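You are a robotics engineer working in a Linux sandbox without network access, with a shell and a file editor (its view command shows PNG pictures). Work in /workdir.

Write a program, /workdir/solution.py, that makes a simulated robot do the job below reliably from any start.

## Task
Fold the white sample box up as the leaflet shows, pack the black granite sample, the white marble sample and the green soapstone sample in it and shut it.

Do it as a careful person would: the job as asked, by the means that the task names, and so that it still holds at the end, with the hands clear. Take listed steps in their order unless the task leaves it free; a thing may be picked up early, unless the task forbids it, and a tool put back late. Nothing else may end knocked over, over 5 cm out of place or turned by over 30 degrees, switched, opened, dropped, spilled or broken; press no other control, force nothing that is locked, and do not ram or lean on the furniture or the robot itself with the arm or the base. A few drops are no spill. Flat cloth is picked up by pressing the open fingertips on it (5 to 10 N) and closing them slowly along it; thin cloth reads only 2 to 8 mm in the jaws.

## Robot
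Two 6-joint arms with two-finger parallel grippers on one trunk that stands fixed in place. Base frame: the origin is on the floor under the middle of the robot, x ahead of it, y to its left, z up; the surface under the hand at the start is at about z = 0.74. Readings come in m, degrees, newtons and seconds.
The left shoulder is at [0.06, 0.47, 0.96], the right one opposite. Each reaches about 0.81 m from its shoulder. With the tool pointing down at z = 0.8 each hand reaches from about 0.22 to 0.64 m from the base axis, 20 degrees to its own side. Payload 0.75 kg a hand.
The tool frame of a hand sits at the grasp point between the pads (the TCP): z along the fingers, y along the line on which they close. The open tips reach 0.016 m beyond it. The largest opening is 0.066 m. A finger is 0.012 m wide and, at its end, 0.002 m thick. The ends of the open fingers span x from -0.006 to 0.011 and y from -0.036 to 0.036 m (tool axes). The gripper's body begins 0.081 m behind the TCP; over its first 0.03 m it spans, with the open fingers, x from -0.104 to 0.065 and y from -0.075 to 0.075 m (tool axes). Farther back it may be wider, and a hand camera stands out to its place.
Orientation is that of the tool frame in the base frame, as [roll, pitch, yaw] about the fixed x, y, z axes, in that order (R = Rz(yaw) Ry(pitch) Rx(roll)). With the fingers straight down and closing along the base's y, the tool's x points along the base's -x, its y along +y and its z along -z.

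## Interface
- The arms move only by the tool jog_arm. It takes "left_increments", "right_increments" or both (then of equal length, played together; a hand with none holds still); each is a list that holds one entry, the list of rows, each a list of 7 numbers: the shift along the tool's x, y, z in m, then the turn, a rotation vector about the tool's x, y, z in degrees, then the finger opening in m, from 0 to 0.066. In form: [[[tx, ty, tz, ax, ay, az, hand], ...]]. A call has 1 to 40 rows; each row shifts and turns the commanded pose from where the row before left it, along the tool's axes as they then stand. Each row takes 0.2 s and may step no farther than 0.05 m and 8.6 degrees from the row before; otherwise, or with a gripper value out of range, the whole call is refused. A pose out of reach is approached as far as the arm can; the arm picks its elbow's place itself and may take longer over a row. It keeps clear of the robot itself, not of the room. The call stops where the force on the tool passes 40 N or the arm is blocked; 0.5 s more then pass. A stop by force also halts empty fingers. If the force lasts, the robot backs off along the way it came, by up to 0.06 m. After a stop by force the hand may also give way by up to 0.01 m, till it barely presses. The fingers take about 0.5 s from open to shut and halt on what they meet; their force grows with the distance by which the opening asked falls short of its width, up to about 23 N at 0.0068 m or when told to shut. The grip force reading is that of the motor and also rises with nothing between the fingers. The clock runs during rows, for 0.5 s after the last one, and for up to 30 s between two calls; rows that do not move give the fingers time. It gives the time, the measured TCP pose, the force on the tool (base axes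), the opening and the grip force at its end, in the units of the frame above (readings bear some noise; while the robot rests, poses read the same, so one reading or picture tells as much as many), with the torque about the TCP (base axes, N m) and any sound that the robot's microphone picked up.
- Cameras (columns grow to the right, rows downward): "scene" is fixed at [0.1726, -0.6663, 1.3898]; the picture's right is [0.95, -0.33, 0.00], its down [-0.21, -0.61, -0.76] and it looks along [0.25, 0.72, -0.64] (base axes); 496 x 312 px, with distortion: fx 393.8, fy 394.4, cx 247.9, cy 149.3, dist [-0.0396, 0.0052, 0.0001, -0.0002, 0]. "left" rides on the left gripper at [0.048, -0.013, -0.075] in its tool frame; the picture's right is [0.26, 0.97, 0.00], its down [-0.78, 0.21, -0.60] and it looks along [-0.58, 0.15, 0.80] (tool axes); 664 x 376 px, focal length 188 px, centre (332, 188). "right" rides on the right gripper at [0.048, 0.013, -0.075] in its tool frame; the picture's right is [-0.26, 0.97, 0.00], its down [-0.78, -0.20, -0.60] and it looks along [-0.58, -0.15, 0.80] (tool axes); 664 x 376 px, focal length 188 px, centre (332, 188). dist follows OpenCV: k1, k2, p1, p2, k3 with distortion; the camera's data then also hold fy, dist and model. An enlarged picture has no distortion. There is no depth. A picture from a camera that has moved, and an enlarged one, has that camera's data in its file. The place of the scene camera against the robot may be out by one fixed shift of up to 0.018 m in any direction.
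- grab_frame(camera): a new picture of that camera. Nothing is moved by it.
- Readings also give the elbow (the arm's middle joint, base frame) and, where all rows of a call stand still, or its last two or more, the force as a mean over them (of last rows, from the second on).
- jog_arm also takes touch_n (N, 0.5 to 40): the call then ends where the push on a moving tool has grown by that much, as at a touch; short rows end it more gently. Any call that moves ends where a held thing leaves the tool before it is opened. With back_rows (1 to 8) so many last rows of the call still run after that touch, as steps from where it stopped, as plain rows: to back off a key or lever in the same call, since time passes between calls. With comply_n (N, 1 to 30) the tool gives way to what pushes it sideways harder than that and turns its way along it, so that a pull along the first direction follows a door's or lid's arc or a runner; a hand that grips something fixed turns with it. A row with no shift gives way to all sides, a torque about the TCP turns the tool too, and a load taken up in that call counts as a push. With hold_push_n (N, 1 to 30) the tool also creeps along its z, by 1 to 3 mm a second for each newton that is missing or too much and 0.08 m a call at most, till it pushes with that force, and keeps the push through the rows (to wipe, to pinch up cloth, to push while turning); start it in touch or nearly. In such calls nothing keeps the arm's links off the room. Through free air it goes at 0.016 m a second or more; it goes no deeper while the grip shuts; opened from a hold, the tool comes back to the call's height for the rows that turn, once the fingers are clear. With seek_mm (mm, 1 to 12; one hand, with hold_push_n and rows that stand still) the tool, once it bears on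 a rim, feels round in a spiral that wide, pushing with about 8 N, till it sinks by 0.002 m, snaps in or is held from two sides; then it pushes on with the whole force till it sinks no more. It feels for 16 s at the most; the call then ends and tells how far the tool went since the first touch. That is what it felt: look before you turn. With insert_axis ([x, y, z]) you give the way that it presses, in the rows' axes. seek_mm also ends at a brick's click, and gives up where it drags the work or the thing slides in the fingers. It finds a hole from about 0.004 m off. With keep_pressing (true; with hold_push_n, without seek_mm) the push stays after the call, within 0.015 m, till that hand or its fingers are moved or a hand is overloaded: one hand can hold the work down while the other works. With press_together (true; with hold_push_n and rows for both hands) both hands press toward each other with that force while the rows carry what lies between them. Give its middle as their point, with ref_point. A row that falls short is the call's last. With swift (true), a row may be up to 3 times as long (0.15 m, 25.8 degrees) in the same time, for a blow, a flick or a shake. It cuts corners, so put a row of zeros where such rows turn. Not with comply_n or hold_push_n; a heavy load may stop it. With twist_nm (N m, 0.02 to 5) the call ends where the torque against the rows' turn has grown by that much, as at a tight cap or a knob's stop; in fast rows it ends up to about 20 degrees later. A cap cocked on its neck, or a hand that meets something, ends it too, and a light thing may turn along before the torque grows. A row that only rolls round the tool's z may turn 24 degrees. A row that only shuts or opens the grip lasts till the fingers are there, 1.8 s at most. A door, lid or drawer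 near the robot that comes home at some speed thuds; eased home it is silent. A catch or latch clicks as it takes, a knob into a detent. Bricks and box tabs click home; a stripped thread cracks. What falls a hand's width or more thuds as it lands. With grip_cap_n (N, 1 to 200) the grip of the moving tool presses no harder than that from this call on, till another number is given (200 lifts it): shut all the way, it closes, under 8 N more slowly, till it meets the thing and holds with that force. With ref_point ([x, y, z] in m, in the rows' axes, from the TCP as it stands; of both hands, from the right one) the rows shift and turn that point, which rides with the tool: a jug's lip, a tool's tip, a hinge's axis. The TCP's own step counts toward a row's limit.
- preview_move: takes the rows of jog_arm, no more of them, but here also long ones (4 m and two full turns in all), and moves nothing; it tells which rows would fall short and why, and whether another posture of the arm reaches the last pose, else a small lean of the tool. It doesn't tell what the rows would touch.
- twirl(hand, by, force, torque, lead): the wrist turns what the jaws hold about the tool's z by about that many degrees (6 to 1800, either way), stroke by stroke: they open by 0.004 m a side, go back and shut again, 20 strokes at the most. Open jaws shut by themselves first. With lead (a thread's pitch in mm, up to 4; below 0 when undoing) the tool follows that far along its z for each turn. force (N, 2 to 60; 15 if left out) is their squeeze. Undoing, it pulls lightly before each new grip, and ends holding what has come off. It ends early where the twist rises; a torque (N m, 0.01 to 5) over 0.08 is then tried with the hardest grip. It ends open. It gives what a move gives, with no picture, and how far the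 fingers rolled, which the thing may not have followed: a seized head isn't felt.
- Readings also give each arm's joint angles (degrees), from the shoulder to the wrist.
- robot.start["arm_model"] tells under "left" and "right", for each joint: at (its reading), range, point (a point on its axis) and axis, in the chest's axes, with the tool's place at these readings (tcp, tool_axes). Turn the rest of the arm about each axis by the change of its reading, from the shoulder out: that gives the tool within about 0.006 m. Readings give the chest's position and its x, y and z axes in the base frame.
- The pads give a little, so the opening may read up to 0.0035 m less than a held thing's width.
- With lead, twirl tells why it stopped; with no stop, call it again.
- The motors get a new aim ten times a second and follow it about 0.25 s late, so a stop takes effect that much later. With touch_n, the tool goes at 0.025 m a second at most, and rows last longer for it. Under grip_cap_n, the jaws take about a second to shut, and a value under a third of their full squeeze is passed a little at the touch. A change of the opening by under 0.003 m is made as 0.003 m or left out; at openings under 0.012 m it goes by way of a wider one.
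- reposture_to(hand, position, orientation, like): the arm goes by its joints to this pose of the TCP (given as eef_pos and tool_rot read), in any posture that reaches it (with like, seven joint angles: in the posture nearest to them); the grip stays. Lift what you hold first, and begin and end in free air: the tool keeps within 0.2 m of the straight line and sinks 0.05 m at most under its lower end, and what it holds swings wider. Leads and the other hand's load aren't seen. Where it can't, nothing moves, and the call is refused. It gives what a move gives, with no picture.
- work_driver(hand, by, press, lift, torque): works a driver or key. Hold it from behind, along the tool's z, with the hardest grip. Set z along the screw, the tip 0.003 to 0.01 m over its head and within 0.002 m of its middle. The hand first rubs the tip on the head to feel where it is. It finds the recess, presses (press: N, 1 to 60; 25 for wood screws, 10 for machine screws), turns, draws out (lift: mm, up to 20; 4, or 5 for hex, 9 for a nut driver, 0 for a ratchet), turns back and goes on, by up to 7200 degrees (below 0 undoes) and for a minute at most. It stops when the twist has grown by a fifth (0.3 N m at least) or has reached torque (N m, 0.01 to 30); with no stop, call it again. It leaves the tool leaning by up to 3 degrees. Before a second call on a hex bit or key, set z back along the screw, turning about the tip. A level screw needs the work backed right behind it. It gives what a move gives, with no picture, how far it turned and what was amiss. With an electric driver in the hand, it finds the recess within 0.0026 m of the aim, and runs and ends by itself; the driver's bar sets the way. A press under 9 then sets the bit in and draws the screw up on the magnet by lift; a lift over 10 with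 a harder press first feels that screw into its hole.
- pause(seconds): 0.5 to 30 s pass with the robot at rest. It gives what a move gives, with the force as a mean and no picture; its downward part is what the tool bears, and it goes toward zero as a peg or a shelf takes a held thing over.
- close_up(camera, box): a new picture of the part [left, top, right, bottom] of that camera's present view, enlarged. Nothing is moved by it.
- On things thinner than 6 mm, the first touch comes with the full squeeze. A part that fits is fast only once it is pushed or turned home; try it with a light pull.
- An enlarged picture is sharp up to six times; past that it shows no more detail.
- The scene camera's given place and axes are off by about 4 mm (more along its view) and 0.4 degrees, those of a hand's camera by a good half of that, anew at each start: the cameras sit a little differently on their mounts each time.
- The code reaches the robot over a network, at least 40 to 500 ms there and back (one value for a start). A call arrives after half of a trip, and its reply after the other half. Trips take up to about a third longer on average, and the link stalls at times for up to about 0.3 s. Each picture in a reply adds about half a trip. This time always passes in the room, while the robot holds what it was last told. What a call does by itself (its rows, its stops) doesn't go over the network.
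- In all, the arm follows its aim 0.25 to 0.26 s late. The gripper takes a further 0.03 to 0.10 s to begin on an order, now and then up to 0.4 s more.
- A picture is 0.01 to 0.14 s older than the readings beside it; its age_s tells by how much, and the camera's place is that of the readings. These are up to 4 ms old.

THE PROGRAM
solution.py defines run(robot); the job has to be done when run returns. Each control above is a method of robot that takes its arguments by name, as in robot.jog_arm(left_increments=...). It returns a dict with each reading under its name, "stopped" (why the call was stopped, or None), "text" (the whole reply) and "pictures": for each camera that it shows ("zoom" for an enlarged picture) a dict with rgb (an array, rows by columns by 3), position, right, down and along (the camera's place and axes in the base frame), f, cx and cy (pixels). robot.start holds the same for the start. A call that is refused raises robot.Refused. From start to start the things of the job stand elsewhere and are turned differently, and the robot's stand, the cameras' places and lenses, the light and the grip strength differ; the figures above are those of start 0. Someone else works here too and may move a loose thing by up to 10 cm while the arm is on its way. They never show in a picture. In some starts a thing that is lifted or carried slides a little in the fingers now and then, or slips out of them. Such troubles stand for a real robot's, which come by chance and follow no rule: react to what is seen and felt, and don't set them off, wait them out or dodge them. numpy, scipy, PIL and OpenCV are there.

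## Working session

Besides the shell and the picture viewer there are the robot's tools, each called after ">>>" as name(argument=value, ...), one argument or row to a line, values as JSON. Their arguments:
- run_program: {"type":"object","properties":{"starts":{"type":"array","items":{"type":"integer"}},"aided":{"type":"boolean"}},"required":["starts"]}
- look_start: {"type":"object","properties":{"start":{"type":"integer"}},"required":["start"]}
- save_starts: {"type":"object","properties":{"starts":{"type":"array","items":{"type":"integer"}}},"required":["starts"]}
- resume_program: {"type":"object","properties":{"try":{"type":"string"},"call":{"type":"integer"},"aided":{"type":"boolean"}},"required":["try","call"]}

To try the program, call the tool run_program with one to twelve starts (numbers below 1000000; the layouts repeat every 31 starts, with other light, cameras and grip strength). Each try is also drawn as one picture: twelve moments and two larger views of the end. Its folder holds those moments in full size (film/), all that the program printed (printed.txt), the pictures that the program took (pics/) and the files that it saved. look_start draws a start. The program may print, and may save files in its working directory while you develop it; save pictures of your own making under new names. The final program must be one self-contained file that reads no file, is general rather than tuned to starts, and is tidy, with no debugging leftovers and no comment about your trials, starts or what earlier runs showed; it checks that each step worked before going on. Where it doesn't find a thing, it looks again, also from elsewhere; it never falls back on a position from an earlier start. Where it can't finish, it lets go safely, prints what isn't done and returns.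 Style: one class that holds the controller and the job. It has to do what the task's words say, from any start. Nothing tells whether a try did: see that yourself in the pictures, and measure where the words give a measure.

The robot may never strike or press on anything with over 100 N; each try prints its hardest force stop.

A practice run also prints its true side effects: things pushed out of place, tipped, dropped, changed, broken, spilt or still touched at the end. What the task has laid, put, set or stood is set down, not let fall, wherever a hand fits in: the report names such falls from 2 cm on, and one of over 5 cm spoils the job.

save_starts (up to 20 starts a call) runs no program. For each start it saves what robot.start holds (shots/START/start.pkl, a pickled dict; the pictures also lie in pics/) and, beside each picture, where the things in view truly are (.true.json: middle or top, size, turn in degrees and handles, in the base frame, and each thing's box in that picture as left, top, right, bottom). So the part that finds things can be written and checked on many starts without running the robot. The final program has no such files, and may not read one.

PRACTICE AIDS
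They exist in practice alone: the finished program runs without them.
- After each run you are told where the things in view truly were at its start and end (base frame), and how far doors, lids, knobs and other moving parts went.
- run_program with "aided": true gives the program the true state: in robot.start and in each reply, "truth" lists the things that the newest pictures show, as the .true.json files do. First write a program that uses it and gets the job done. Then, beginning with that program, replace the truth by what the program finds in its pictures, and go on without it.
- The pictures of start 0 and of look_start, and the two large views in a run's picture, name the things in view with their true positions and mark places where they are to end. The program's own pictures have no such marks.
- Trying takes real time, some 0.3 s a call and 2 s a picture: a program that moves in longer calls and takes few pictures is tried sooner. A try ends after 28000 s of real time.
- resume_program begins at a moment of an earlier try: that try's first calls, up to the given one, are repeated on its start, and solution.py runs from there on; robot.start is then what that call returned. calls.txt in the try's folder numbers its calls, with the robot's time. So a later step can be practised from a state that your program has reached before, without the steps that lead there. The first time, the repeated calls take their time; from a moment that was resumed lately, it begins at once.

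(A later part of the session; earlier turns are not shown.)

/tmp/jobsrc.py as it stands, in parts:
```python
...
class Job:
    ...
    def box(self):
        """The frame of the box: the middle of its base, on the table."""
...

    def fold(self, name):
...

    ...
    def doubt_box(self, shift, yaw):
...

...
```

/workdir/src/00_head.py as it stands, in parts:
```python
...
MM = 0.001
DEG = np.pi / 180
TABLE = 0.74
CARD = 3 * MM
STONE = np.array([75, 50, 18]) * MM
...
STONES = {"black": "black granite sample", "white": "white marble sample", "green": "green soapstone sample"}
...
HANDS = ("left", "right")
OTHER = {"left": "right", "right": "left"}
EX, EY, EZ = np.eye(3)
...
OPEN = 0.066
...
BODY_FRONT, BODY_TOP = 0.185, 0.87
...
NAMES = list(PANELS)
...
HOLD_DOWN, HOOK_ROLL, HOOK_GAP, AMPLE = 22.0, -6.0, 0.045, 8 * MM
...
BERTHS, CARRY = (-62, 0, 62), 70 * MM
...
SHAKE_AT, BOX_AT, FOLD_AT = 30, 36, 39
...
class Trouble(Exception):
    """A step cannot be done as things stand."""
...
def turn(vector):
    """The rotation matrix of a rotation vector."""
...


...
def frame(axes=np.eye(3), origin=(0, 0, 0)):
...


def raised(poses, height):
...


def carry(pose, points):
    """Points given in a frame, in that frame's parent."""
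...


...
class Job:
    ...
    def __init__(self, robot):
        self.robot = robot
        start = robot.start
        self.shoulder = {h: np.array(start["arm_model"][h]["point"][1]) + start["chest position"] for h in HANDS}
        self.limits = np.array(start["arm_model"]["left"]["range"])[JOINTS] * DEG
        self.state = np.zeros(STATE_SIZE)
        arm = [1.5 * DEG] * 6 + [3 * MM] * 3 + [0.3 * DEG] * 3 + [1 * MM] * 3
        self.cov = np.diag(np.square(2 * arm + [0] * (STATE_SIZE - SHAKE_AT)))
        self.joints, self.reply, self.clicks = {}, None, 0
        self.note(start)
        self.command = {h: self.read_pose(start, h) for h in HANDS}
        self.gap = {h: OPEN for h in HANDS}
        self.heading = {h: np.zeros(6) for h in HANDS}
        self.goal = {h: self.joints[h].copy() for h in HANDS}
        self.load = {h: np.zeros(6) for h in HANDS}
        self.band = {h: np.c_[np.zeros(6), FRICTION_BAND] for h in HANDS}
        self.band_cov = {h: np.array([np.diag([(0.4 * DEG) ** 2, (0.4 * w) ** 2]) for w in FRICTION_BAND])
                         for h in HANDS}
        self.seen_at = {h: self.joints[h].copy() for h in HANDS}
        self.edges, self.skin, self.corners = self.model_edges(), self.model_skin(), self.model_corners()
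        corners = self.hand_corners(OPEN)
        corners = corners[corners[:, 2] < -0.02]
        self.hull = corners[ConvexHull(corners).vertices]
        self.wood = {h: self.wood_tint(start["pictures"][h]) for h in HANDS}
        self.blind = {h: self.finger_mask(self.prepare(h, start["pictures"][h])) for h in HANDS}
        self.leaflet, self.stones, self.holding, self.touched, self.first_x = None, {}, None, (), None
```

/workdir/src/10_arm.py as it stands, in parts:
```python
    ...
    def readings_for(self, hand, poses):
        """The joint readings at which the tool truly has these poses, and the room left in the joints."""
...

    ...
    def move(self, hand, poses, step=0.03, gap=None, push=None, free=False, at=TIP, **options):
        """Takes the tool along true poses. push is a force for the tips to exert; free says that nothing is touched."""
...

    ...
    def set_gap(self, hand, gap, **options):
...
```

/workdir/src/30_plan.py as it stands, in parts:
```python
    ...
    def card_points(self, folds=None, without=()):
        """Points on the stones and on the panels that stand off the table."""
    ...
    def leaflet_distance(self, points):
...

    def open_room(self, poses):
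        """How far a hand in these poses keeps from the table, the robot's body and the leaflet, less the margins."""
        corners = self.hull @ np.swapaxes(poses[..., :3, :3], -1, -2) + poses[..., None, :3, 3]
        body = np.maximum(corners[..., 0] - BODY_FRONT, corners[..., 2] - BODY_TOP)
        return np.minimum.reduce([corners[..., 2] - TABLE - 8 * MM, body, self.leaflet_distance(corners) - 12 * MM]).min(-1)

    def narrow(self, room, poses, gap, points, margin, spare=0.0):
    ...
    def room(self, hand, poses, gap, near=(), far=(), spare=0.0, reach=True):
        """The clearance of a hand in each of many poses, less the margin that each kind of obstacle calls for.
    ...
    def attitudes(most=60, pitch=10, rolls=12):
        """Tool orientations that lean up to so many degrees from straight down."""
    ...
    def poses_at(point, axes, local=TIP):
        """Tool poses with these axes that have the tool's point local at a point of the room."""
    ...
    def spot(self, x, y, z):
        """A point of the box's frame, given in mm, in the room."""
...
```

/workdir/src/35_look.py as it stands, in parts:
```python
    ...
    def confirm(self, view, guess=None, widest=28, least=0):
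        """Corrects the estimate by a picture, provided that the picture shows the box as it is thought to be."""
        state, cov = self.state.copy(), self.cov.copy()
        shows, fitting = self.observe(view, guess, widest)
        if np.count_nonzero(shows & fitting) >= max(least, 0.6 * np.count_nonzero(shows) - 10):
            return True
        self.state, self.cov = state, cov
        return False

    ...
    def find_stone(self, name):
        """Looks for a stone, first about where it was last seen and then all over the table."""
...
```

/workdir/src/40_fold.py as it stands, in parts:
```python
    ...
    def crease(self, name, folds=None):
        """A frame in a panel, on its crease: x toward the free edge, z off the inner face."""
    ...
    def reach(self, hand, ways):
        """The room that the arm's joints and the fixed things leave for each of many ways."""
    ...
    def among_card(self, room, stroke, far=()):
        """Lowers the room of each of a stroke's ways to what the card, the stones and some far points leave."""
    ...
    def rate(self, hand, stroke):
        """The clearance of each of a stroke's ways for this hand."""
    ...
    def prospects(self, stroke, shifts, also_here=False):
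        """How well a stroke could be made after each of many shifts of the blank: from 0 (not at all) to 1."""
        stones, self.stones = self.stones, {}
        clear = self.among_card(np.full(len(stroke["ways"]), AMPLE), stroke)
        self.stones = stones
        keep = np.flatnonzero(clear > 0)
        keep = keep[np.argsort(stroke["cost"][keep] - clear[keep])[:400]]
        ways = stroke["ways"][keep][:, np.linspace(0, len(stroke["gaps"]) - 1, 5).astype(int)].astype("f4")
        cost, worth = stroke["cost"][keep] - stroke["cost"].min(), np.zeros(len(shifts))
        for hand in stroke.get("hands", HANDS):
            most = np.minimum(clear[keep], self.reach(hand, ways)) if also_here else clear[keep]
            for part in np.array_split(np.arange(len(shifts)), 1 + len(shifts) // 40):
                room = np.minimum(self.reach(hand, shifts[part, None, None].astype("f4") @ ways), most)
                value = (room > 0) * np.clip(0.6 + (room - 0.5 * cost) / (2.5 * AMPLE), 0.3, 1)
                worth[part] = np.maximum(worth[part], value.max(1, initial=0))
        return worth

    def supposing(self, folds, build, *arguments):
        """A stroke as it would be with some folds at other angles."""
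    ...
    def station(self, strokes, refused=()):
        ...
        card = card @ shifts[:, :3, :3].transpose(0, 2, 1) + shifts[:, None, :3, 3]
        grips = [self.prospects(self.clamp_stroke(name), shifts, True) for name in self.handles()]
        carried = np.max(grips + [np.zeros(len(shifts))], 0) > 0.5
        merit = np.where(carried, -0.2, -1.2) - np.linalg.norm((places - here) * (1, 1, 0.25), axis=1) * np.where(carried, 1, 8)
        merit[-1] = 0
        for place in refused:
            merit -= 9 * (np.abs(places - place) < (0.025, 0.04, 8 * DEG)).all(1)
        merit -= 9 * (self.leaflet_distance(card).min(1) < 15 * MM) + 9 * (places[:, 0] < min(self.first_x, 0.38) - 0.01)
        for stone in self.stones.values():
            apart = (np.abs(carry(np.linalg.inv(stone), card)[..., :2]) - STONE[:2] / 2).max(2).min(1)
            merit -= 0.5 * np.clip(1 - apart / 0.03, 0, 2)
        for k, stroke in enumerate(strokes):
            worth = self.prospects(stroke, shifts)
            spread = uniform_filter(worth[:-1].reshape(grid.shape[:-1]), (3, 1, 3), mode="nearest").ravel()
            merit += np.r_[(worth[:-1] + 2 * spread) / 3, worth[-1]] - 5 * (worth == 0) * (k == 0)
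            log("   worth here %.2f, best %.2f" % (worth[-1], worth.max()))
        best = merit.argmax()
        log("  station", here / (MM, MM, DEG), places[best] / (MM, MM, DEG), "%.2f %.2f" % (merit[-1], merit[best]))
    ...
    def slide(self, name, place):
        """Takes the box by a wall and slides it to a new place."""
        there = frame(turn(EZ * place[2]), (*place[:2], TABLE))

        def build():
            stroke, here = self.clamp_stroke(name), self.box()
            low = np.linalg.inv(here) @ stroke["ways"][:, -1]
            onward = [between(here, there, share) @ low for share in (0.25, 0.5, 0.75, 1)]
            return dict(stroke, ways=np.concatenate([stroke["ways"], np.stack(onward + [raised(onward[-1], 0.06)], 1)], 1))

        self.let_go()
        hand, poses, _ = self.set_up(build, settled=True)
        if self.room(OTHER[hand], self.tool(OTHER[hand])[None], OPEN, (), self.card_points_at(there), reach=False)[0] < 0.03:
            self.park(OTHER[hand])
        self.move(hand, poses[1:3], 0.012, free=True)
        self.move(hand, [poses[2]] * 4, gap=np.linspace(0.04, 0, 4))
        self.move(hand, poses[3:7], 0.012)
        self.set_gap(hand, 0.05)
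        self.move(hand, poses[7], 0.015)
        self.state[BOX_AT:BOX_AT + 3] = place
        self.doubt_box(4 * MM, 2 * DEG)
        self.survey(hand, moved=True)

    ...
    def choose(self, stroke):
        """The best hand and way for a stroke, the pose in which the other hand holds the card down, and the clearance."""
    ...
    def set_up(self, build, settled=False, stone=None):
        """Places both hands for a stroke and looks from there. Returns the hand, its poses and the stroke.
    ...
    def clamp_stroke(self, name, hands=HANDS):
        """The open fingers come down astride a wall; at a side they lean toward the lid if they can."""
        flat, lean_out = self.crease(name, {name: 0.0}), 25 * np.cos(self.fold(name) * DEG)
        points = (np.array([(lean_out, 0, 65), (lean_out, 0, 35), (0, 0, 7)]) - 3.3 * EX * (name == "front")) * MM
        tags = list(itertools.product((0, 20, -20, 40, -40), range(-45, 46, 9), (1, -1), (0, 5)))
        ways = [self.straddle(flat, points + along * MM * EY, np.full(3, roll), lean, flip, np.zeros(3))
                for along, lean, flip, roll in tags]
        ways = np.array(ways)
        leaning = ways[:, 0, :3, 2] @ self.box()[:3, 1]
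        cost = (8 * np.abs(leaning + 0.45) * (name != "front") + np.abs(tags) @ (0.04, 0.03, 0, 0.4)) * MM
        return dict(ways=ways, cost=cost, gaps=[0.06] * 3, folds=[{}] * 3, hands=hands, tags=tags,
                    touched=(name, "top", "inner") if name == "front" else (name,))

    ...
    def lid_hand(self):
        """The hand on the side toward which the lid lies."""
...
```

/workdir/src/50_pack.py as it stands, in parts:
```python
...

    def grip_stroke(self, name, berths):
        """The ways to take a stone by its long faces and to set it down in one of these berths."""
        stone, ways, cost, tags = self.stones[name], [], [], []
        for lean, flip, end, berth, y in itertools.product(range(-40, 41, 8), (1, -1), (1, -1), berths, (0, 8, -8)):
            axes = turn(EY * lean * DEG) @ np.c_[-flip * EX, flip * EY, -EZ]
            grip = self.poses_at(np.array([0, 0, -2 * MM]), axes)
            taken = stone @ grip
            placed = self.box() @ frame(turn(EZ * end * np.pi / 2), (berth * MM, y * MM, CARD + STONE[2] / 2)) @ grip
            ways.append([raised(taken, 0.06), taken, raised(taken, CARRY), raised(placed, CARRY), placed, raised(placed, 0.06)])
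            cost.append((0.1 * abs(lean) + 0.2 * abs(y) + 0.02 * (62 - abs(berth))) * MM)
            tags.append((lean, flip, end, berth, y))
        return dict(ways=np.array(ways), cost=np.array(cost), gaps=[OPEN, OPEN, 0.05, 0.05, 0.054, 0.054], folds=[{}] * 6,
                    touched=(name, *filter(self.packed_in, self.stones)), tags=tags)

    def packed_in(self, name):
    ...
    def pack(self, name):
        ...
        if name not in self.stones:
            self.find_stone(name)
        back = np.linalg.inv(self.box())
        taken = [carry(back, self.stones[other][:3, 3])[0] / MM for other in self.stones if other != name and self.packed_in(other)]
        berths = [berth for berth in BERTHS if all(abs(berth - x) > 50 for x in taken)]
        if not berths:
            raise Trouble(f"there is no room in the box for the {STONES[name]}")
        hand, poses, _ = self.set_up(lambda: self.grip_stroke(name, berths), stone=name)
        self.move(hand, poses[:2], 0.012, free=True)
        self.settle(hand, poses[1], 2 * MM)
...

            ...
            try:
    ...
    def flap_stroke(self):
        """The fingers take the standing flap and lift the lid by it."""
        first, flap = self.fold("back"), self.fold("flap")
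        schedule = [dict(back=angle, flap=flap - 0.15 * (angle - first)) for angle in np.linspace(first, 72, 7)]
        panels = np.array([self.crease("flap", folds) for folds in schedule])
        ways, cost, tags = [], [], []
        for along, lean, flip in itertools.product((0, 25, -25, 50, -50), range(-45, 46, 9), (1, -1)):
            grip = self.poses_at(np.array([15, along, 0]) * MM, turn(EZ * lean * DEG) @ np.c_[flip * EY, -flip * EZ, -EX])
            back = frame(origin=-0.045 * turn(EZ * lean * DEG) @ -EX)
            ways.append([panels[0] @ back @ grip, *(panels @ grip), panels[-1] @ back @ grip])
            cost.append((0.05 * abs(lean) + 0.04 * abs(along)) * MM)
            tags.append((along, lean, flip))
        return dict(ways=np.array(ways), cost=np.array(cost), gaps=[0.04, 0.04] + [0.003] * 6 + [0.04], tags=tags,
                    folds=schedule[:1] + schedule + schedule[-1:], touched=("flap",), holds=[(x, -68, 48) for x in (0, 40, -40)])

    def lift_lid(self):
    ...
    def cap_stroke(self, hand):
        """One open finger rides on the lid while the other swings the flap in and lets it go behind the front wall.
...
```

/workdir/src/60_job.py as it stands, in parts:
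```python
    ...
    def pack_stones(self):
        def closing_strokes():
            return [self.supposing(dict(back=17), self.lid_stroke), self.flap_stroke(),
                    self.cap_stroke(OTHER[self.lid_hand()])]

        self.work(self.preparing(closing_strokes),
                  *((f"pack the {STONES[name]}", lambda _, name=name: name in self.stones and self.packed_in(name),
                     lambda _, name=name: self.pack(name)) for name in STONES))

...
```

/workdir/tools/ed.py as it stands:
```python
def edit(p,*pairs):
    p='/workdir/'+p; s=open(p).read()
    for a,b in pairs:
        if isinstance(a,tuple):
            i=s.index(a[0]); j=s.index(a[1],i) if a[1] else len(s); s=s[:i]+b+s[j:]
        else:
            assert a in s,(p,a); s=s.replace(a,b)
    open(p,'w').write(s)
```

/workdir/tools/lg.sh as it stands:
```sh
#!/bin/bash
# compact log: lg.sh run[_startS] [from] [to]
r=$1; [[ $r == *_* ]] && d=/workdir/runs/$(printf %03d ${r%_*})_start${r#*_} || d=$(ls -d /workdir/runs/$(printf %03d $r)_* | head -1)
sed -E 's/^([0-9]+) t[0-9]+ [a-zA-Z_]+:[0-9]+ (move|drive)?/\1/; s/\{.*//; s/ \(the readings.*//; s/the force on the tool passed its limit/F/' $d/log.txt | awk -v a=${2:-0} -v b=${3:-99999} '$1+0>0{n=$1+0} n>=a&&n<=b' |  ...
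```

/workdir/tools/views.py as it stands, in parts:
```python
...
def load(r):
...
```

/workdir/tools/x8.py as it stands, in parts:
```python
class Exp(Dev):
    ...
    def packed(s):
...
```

```bash
cd /workdir; cat > /tmp/q.py <<'E'
st=job.flap_stroke()
for h in HANDS:
    r=job.reach(h,st['ways']); r2=job.rate(h,st)
    o=np.argsort(-r2)[:6]; print(h,[(st['tags'][k],round(r[k]/MM,1),round(r2[k]/MM,1)) for k in o])
print(job.choose(st)[::3], {n:round(job.fold(n)) for n in NAMES})
axes=job.attitudes(48,12)
for p in st['holds']:
    poses=job.poses_at(job.spot(*p),axes)
    near=np.vstack([job.card_points(f,("front","top","inner")) for f in st['folds'][::4]])
    for h in HANDS:
        fr=job.room(h,poses,0.,near); print(p,h,(fr>0).sum(),fr.max()/MM, job.room(h,poses,0.).max()/MM)
E
python3 tools/fake.py 0 349 /tmp/q.py; python3 - <<'E'
import json,glob
import numpy as np
for n in range(31):
    T={}
    for c in ['scene','left','right']:
        for t in json.load(open(f'/workdir/shots/{n}/pics/000_{c}.true.json'))['things']: T[t['name']]=t
    b=T['white sample box']
    print(n,'box %.2f %.2f %.0f'%(*b['centre'][:2],b['yaw']%360),' '.join('%s %.2f %.2f %.0f |'%(k[:5],*t['centre'][:2],t['yaw']%180) for k,t in T.items() if k.endswith('sample')))
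E
```

```text
left [((0, -18, 1), np.float64(-48.9), np.float64(-48.9)), ((0, -18, -1), np.float64(-48.9), np.float64(-48.9)), ((0, -27, -1), np.float64(-48.9), np.float64(-48.9)), ((0, 9, 1), np.float64(-48.9), np.float64(-48.9)), ((0, 0, -1), np.float64(-48.9), np.float64(-48.9)), ((0, 0, 1), np.float64(-48.9), np.float64(-48.9))]
right [((25, -36, 1), np.float64(-4.5), np.float64(-4.5)), ((50, -36, 1), np.float64(-4.5), np.float64(-4.5)), ((50, -45, 1), np.float64(-9.8), np.float64(-9.8)), ((25, -45, 1), np.float64(-9.8), np.float64(-9.8)), ((-25, -27, 1), np.float64(-11.2), np.float64(-11.2)), ((0, -36, 1), np.float64(-14.3), np.float64(-14.3))]
('right', np.float64(-0.004467427251633953)) {'base': 0, 'front': 90, 'top': 89, 'inner': 89, 'back': 0, 'lid': 0, 'flap': 57, 'sideR': 88, 'front earR': 90, 'back earR': 92, 'wingR': 93, 'sideL': 88, 'front earL': 90, 'back earL': 92, 'wingL': 93}
(0, -68, 48) left 393 36.705002188682556 80.00000000000007
(0, -68, 48) right 50 26.633119210600853 36.87054376694056
(40, -68, 48) left 455 15.240387991070747 80.00000000000007
(40, -68, 48) right 70 14.134466648101807 48.06122993948933
(-40, -68, 48) left 333 16.002850607037544 75.17558190381479
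(-40, -68, 48) right 32 13.489320874214172 31.768657386099456
0 box 0.37 0.06 219 black 0.37 0.33 93 | white 0.49 0.42 65 | green 0.52 -0.31 3 |
1 box 0.43 0.06 143 black 0.35 0.41 68 | white 0.52 0.37 74 | green 0.34 -0.32 118 |
2 box 0.31 -0.00 21 black 0.50 0.30 74 | white 0.34 0.36 72 | green 0.31 -0.40 154 |
3 box 0.41 0.00 351 black 0.31 0.33 137 | white 0.49 0.34 82 | green 0.37 -0.35 76 |
4 box 0.31 0.16 171 black 0.29 0.41 166 | white 0.41 0.42 61 | green 0.33 -0.23 1 |
5 box 0.37 0.09 157 black 0.43 0.34 49 | white 0.50 0.46 51 | green 0.44 -0.27 76 |
6 box 0.40 0.10 198 black 0.35 0.37 10 | white 0.51 0.33 17 | green 0.30 -0.41 26 |
7 box 0.37 0.11 146 black 0.49 0.39 154 | white 0.35 0.35 84 | green 0.32 -0.33 23 |
8 box 0.35 0.05 192 black 0.34 0.43 77 | white 0.45 0.28 104 | green 0.39 -0.40 17 |
9 box 0.42 0.18 170 black 0.43 0.39 86 | white 0.58 0.42 166 | green 0.38 -0.20 68 |
10 box 0.31 0.19 204 black 0.49 0.37 102 | white 0.28 0.49 171 | green 0.43 -0.23 36 |
11 box 0.38 -0.01 186 black 0.42 0.26 145 | white 0.41 0.41 128 | green 0.56 -0.36 135 |
12 box 0.39 0.10 156 black 0.52 0.27 138 | white 0.37 0.44 45 | green 0.37 -0.45 88 |
13 box 0.45 0.07 159 black 0.35 0.35 32 | white 0.49 0.31 172 | green 0.51 -0.28 102 |
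14 box 0.42 0.11 155 black 0.32 0.33 166 | white 0.63 0.30 39 | green 0.40 -0.27 126 |
15 box 0.43 0.09 192 black 0.50 0.41 5 | white 0.54 0.27 96 | green 0.40 -0.33 166 |
16 box 0.39 0.03 201 black 0.34 0.40 104 | white 0.47 0.37 108 | green 0.51 -0.40 64 |
17 box 0.41 0.05 157 black 0.56 0.27 145 | white 0.57 0.41 123 | green 0.43 -0.33 130 |
18 box 0.40 0.02 189 black 0.35 0.39 149 | white 0.46 0.36 115 | green 0.31 -0.31 130 |
19 box 0.37 0.12 159 black 0.44 0.44 176 | white 0.64 0.35 166 | green 0.32 -0.31 110 |
20 box 0.40 0.15 177 black 0.33 0.37 30 | white 0.61 0.28 126 | green 0.34 -0.40 39 |
21 box 0.36 0.12 151 black 0.48 0.43 3 | white 0.34 0.39 96 | green 0.46 -0.28 31 |
22 box 0.43 0.04 162 black 0.30 0.26 86 | white 0.41 0.30 115 | green 0.44 -0.35 155 |
23 box 0.37 0.04 200 black 0.38 0.29 156 | white 0.50 0.39 174 | green 0.41 -0.34 131 |
24 box 0.36 0.03 175 black 0.51 0.43 108 | white 0.31 0.36 148 | green 0.31 -0.34 121 |
25 box 0.36 0.06 212 black 0.33 0.41 53 | white 0.45 0.33 169 | green 0.30 -0.34 0 |
26 box 0.45 0.01 162 black 0.33 0.27 156 | white 0.52 0.35 175 | green 0.36 -0.31 109 |
27 box 0.44 0.13 173 black 0.34 0.43 100 | white 0.47 0.45 77 | green 0.32 -0.30 157 |
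28 box 0.41 0.05 164 black 0.39 0.32 87 | white 0.50 0.38 147 | green 0.38 -0.28 163 |
29 box 0.47 0.08 179 black 0.57 0.33 108 | white 0.45 0.30 48 | green 0.41 -0.29 88 |
30 box 0.35 -0.04 29 black 0.38 0.40 90 | white 0.44 0.31 48 | green 0.36 -0.36 166 |
```

```bash
cd /workdir; cat > /tmp/q.py <<'E'
st=job.flap_stroke()
q,room=job.readings_for('right',st['ways'])
sub=room[:,::2].min(1)
for k in np.argsort(-sub)[:4]: print(st['tags'][k], room[k]/DEG); print(q[k]/DEG)
print(job.limits/DEG)
E
python3 tools/fake.py 0 349 /tmp/q.py | head -32; tools/lg.sh 47 | grep -E "choose|lift" | head
```

```text
(-50, -45, 1) [28.9 35.7 27.2 27.4 36.8 49.1 41.6 30.9 29.9]
[[  67.5   25.6  149.1 -131.1   50.1   37.7]
 [  61.2   33.2  142.3 -138.1   50.2   38.9]
 [  63.6   22.5  138.9 -114.3   39.2    8.2]
 [  66.    17.   131.2  -84.3   39.4  -28.8]
 [  68.3   16.8  120.2  -64.    48.8  -56.6]
 [  70.3   20.9  106.5  -53.9   61.7  -75. ]
 [  71.9   28.4   90.2  -49.5   75.4  -89.2]
 [  73.2   39.1   70.2  -48.9   89.5 -102.6]
 [  76.9   39.6   63.8  -48.    96.1 -104.7]]
(-25, -45, 1) [30.4 32.2 25.2 25.1 34.7 47.8 40.7 29.9 29.7]
[[  61.1   25.9  147.6 -136.9   48.7   37. ]
 [  55.8   33.4  140.3 -142.8   48.5   37.9]
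 [  58.6   23.2  137.  -118.5   37.2    7.6]
 [  61.6   18.   129.4  -86.8   37.1  -30.5]
 [  64.4   17.8  118.5  -65.2   46.7  -59. ]
 [  66.9   21.9  104.9  -54.7   59.8  -77.5]
 [  68.9   29.3   88.6  -50.3   73.8  -91.5]
 [  70.5   40.1   68.4  -49.7   88.1 -104.9]
 [  74.2   40.3   62.4  -48.8   94.5 -106.9]]
(0, -45, 1) [32.5 28.  23.  22.9 32.7 46.1 39.5 28.6 28.6]
[[  55.3   26.2  145.5 -142.2   46.9   36.2]
 [  50.9   33.8  137.8 -147.    46.4   36.9]
 [  54.1   24.1  134.6 -122.1   35.     6.8]
 [  57.5   19.1  127.2  -88.7   34.9  -32.5]
 [  60.7   19.   116.5  -66.1   44.7  -61.6]
 [  63.5   23.   102.9  -55.4   58.1  -80. ]
 [  65.9   30.5   86.5  -51.    72.3  -94. ]
 [  67.9   41.4   66.   -50.4   86.8 -107.3]
 [  71.6   41.4   60.5  -49.5   93.1 -109.3]]
(25, -45, 1) [28.1 24.2 20.8 20.7 30.8 44.5 38.2 27.  27.2]
[[  50.1   26.7  142.9 -146.9   44.7   35.6]
 choose right [-0.6 -7.4 -6.7] room 8.4 [-40. -68. 48.] [ 0.4 4.1 -9.1]
 choose left (-25, -32, -1) room 3.5 False False
```

```bash
cd /workdir; python3 - <<'E'
import sys; sys.path.insert(0,'tools')
from ed import edit
edit('src/00_head.py',("        self.leaflet, self.stones, self.holding, self.touched, self.first_x = None, {}, None, (), None\n",
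"        self.leaflet, self.stones, self.packed = None, {}, {}\n        self.holding, self.touched, self.first_x = None, (), None\n"))
edit('src/30_plan.py',('''    def open_room(self, poses):
        """How far a hand in these poses keeps from the table, the robot's body and the leaflet, less the margins."""
        corners = self.hull @ np.swapaxes(poses[..., :3, :3], -1, -2) + poses[..., None, :3, 3]
        body = np.maximum(corners[..., 0] - BODY_FRONT, corners[..., 2] - BODY_TOP)
        return np.minimum.reduce([corners[..., 2] - TABLE - 8 * MM, body, self.leaflet_distance(corners) - 12 * MM]).min(-1)
''','''    def table_room(self, poses):
        return (poses[..., 2, :3] @ self.hull.T).min(-1) + poses[..., 2, 3] - TABLE - 8 * MM

    def open_room(self, poses):
        """How far a hand in these poses keeps from the table, the robot's body and the leaflet, less the margins."""
        corners = self.hull @ np.swapaxes(poses[..., :3, :3], -1, -2) + poses[..., None, :3, 3]
        body = np.maximum(corners[..., 0] - BODY_FRONT, corners[..., 2] - BODY_TOP)
        return np.minimum(np.minimum(body, self.leaflet_distance(corners) - 12 * MM).min(-1), self.table_room(poses))
'''))
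edit('src/40_fold.py',(("        stones, self.stones = self.stones, {}\n","            for part in np.array_split(np.arange(len(shifts))"),
'''        stones, self.stones = self.stones, {name: self.stones[name] for name in self.packed}
        clear = self.among_card(np.minimum(self.table_room(stroke["ways"]).min(1), AMPLE), stroke)
        self.stones = stones
        keep = np.flatnonzero(clear > 0)
        keep = keep[np.argsort(stroke["cost"][keep] - clear[keep])[:400]]
        ways = stroke["ways"][keep][:, np.linspace(stroke.get("fixed", 0), len(stroke["gaps"]) - 1, 5).round().astype(int)]
        ways, cost, worth = ways.astype("f4"), stroke["cost"][keep] - stroke["cost"].min(), np.zeros(len(shifts))
        for hand in stroke.get("hands", HANDS):
            most = clear[keep]
            if "fixed" in stroke or also_here:
                most = np.minimum(most, self.reach(hand, stroke["ways"][keep, :stroke.get("fixed")]))
'''),
("        for stone in self.stones.values():\n            apart = (np.abs(carry(np.linalg.inv(stone), card)","        for name in self.stones.keys() - self.packed.keys():\n            apart = (np.abs(carry(np.linalg.inv(self.stones[name]), card)"),
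("        self.state[BOX_AT:BOX_AT + 3] = place\n        self.doubt_box(4 * MM, 2 * DEG)","        self.state[BOX_AT:BOX_AT + 3] = place\n        self.take_contents_along()\n        self.doubt_box(4 * MM, 2 * DEG)"),
("        self.move(hand, [poses[2]] * 4, gap=np.linspace(0.04, 0, 4))\n        self.move(hand, poses[3:7], 0.012)\n        self.set_gap(hand, 0.05)",
 "        self.move(hand, [poses[2]] * 4, gap=np.linspace(0.7 * stroke[\"gaps\"][0], 0, 4))\n        self.move(hand, poses[3:7], 0.012)\n        self.set_gap(hand, 0.8 * stroke[\"gaps\"][0])"),
("        hand, poses, _ = self.set_up(build, settled=True)","        hand, poses, stroke = self.set_up(build, settled=True)"),
("gaps=[0.06] * 3, folds=[{}] * 3, hands=hands, tags=tags,","gaps=[0.036 if self.packed else 0.06] * 3, folds=[{}] * 3, hands=hands, tags=tags,"),
)
edit('src/35_look.py',("0.6 * np.count_nonzero(shows) - 10):\n            return True","0.6 * np.count_nonzero(shows) - 10):\n            self.take_contents_along()\n            return True"))
edit('src/50_pack.py',(("    def grip_stroke","        hand, poses, _ = self.set_up(lambda: self.grip_stroke(name, berths)"),'''    def grip_stroke(self, name, berths=BERTHS):
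        """The ways to take a stone by its long faces and to set it down in one of these berths."""
        stone, ways, cost, tags = self.stones[name], [], [], []
        for lean, flip, end, berth, y in itertools.product(range(-40, 41, 8), (1, -1), (1, -1), berths, (0, 8, -8)):
            axes = turn(EY * lean * DEG) @ np.c_[-flip * EX, flip * EY, -EZ]
            grip = self.poses_at(np.array([0, 0, -2 * MM]), axes)
            taken = stone @ grip
            placed = self.box() @ frame(turn(EZ * end * np.pi / 2), (berth * MM, y * MM, CARD + STONE[2] / 2)) @ grip
            ways.append([raised(taken, 0.06), taken, raised(taken, CARRY), raised(placed, CARRY), placed, raised(placed, 0.06)])
            cost.append((0.1 * abs(lean) + 0.2 * abs(y)) * MM)
            tags.append((lean, flip, end, berth, y))
        return dict(ways=np.array(ways), cost=np.array(cost), gaps=[OPEN, OPEN, 0.05, 0.05, 0.054, 0.054], folds=[{}] * 6,
                    touched=(name, *self.packed), fixed=3, tags=tags)

    def take_contents_along(self):
        self.stones.update({name: self.box() @ inside for name, inside in self.packed.items()})

    def berth_for(self, name):
        """The berth for a stone that suits it and the stones that are still to come."""
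        waiting = [name] + [other for other in self.stones if other != name and other not in self.packed]
        free = [berth for berth in BERTHS if all(abs(berth - inside[0, 3] / MM) > 50 for inside in self.packed.values())]
        if len(free) < len(waiting):
            raise Trouble(f"there is no room in the box for the {STONES[name]}")
        merit = {}
        for stone, berth in itertools.product(waiting, free):
            stroke = self.grip_stroke(stone, [berth])
            room = np.array([self.reach(hand, stroke["ways"]) for hand in HANDS])
            merit[stone, berth] = np.max(np.minimum(room, AMPLE) - stroke["cost"] - 0.02 * (room < 0))
        return max(itertools.permutations(free, len(waiting)),
                   key=lambda berths: sum(map(merit.get, zip(waiting, berths))) + 1 * MM * (berths[0] == 0))[0]

    def pack(self, name):
        """Carries a stone into a free berth of the box and sets it down there."""
        if name not in self.stones:
            self.find_stone(name)
'''),("self.grip_stroke(name, berths), stone=name)","self.grip_stroke(name, [self.berth_for(name)]), stone=name)"),
("            self.find_stone(name)\n\n    def holds_stone","            self.find_stone(name)\n        inside = np.linalg.inv(self.box()) @ self.stones[name]\n        if abs(inside[0, 3]) < 0.095 and abs(inside[1, 3]) < 0.055:\n            self.packed[name] = inside\n\n    def holds_stone"),
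(("        first, flap = self.fold(\"back\")","        return dict(ways=np.array(ways), cost=np.array(cost), gaps=[0.04, 0.04]"),'''        first, flap = self.fold("back"), self.fold("flap")
        schedule = [dict(back=angle) for angle in np.linspace(first, 72, 7)]
        ways, cost, tags = [], [], []
        for bend, give in ((0, 0.15), (18, 0.15), (18, 0.5)):
            panels = np.array([self.crease("flap", dict(folds, flap=flap + bend - give * (folds["back"] - first)))
                               for folds in schedule])
            for along, lean, flip in itertools.product((0, 25, -25, 50, -50), range(-45, 46, 9), (1, -1)):
                grip = self.poses_at(np.array([15, along, 0]) * MM, turn(EZ * lean * DEG) @ np.c_[flip * EY, -flip * EZ, -EX])
                back = frame(origin=0.045 * turn(EZ * lean * DEG) @ EX)
                ways.append([panels[0] @ back @ grip, *(panels @ grip), panels[-1] @ back @ grip])
                cost.append((0.05 * abs(lean) + 0.04 * abs(along) + 0.05 * bend + 2 * give) * MM)
                tags.append((along, lean, flip, bend, give))
'''))
edit('src/60_job.py',('''            return [self.supposing(dict(back=17), self.lid_stroke), self.flap_stroke(),
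                    self.cap_stroke(OTHER[self.lid_hand()])]''','''            return [self.supposing(dict(back=17), self.lid_stroke), self.flap_stroke(),
                    self.cap_stroke(OTHER[self.lid_hand()]), *map(self.grip_stroke, self.stones)]'''),
("lambda _, name=name: name in self.stones and self.packed_in(name),","lambda _, name=name: name in self.packed,"))
E
sed -n '/def prospects/,/return worth/p' src/40_fold.py; grep -n "packed_in" src/*.py; python3 tools/b.py fix; (python3 tools/fake.py 0 & python3 tools/fake.py 26; wait) 2>&1 | tail
```

```text
    def prospects(self, stroke, shifts, also_here=False):
        """How well a stroke could be made after each of many shifts of the blank: from 0 (not at all) to 1."""
        stones, self.stones = self.stones, {name: self.stones[name] for name in self.packed}
        clear = self.among_card(np.minimum(self.table_room(stroke["ways"]).min(1), AMPLE), stroke)
        self.stones = stones
        keep = np.flatnonzero(clear > 0)
        keep = keep[np.argsort(stroke["cost"][keep] - clear[keep])[:400]]
        ways = stroke["ways"][keep][:, np.linspace(stroke.get("fixed", 0), len(stroke["gaps"]) - 1, 5).round().astype(int)]
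        ways, cost, worth = ways.astype("f4"), stroke["cost"][keep] - stroke["cost"].min(), np.zeros(len(shifts))
        for hand in stroke.get("hands", HANDS):
            most = clear[keep]
            if "fixed" in stroke or also_here:
                most = np.minimum(most, self.reach(hand, stroke["ways"][keep, :stroke.get("fixed")]))
            for part in np.array_split(np.arange(len(shifts)), 1 + len(shifts) // 40):
                room = np.minimum(self.reach(hand, shifts[part, None, None].astype("f4") @ ways), most)
                value = (room > 0) * np.clip(0.6 + (room - 0.5 * cost) / (2.5 * AMPLE), 0.3, 1)
                worth[part] = np.maximum(worth[part], value.max(1, initial=0))
        return worth
The box is folded, packed and shut.
0 cpu 127 t 788 moves 1 drags 0 tight [0.9, 1.1]
The box is folded, packed and shut.
26 cpu 141 t 909 moves 6 drags 0 tight [-1.5, 0.1, 0.6, 1.4, -48.9, -8.0]
```

```bash
cd /workdir; grep -E "^==|choose|^  station|worth|Not done|END|UPSET" /tmp/f26/log.txt | tail -32 | cut -c1-150; (python3 tools/fake.py 2 & python3 tools/fake.py 4; wait) 2>&1 | tail
```

```text
  choose right (12, 0, 1, 0) room 4.8 [-25. 135.   3.] [-2.7  6.9 -6.7]
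== fold the flap 0
  choose right (0, -16, -1, 0) room 7.7 [ 70. 135.   3.] [-1.5  3.8 -9.1]
  choose right (35, 0, -1, 0) room 9.4 [ 70. 135.   3.] [-1.5  3.8 -9.1]
== place the box 0
   worth here 1.00, best 1.00
   worth here 0.77, best 1.00
   worth here 0.80, best 0.80
   worth here 0.98, best 1.00
   worth here 0.98, best 1.00
   worth here 0.94, best 1.00
  station [480.  50. 159.] [480.  50. 159.] 5.47 5.47
== pack the black granite sample 0
  choose left (8, -1, -1, 0, 0) room 17.3 False False
== pack the white marble sample 0
  choose left (0, 1, 1, 62, 0) room 3.7 False False
== pack the green soapstone sample 0
  choose left (0, -1, -1, -62, 0) room -48.9 False False
   worth here 0.00, best 0.78
  station [480.  50. 159.] [380.   0. 145.] -14.00 0.41
  choose left (0, 0, 1, 0) room 2.5 False False
  choose right (0, 1, -1, -62, 0) room 3.7 False False
== lift the lid 0
  choose right (25, 18, -1, 18, 0.5) room 10.5 [ 40. -68.  48.] [  0.   0. -10.]
== shut the lid 0
  choose right [ 0.7 -9.4 -3.4] room -8.0 False False
   worth here 0.00, best 1.00
  station [380.   0. 145.] [420.   0. 159.] -14.00 0.72
  choose left (0, 0, 1, 0) room 2.5 False False
  choose right [ 0.9 -7.5 -6.5] room 7.8 [-40. -68.  48.] [ 0.4  4.5 -8.9]
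  choose left (0, 0, 1) room 4.0 False False
END {} cpu 140
The box is folded, packed and shut.
2 cpu 127 t 808 moves 3 drags 0 tight [1.1, 1.3, -29.5]
The box is folded, packed and shut.
4 cpu 143 t 798 moves 5 drags 0 tight [-16.1, 0.9, -8.7, 0.0, 1.9, -48.9]
```

```bash
cd /workdir; python3 - <<'E'
import sys; sys.path.insert(0,'tools')
from ed import edit
edit('src/60_job.py',('''            return [self.supposing(dict(back=17), self.lid_stroke), self.flap_stroke(),
                    self.cap_stroke(OTHER[self.lid_hand()]), *map(self.grip_stroke, self.stones)]''','''            berths = zip(("green", "black", "white"), sorted(BERTHS, key=lambda berth: self.spot(berth, 0, 0)[0]))
            return [self.supposing(dict(back=17), self.lid_stroke), self.flap_stroke(),
                    self.cap_stroke(OTHER[self.lid_hand()]), *(self.grip_stroke(*pair) for pair in berths)]'''))
edit('src/50_pack.py',("def grip_stroke(self, name, berths=BERTHS):","def grip_stroke(self, name, berth):"),("in one of these berths","in a berth"),
("for lean, flip, end, berth, y in itertools.product(range(-40, 41, 8), (1, -1), (1, -1), berths, (0, 8, -8))","for lean, flip, end, y in itertools.product(range(-40, 41, 8), (1, -1), (1, -1), (0, 8, -8))"),
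("self.grip_stroke(stone, [berth])","self.grip_stroke(stone, berth)"),("[self.berth_for(name)]","self.berth_for(name)"))
E
python3 tools/b.py fix; (python3 tools/fake.py 26 & python3 tools/fake.py 15; wait) 2>&1 | tail
```

```text
The box is folded, packed and shut.
26 cpu 110 t 891 moves 5 drags 0 tight [-1.5, 0.1, 0.6, 1.4]
The box is folded, packed and shut.
15 cpu 111 t 859 moves 4 drags 0 tight [1.1, 0.7, 0.7]
```

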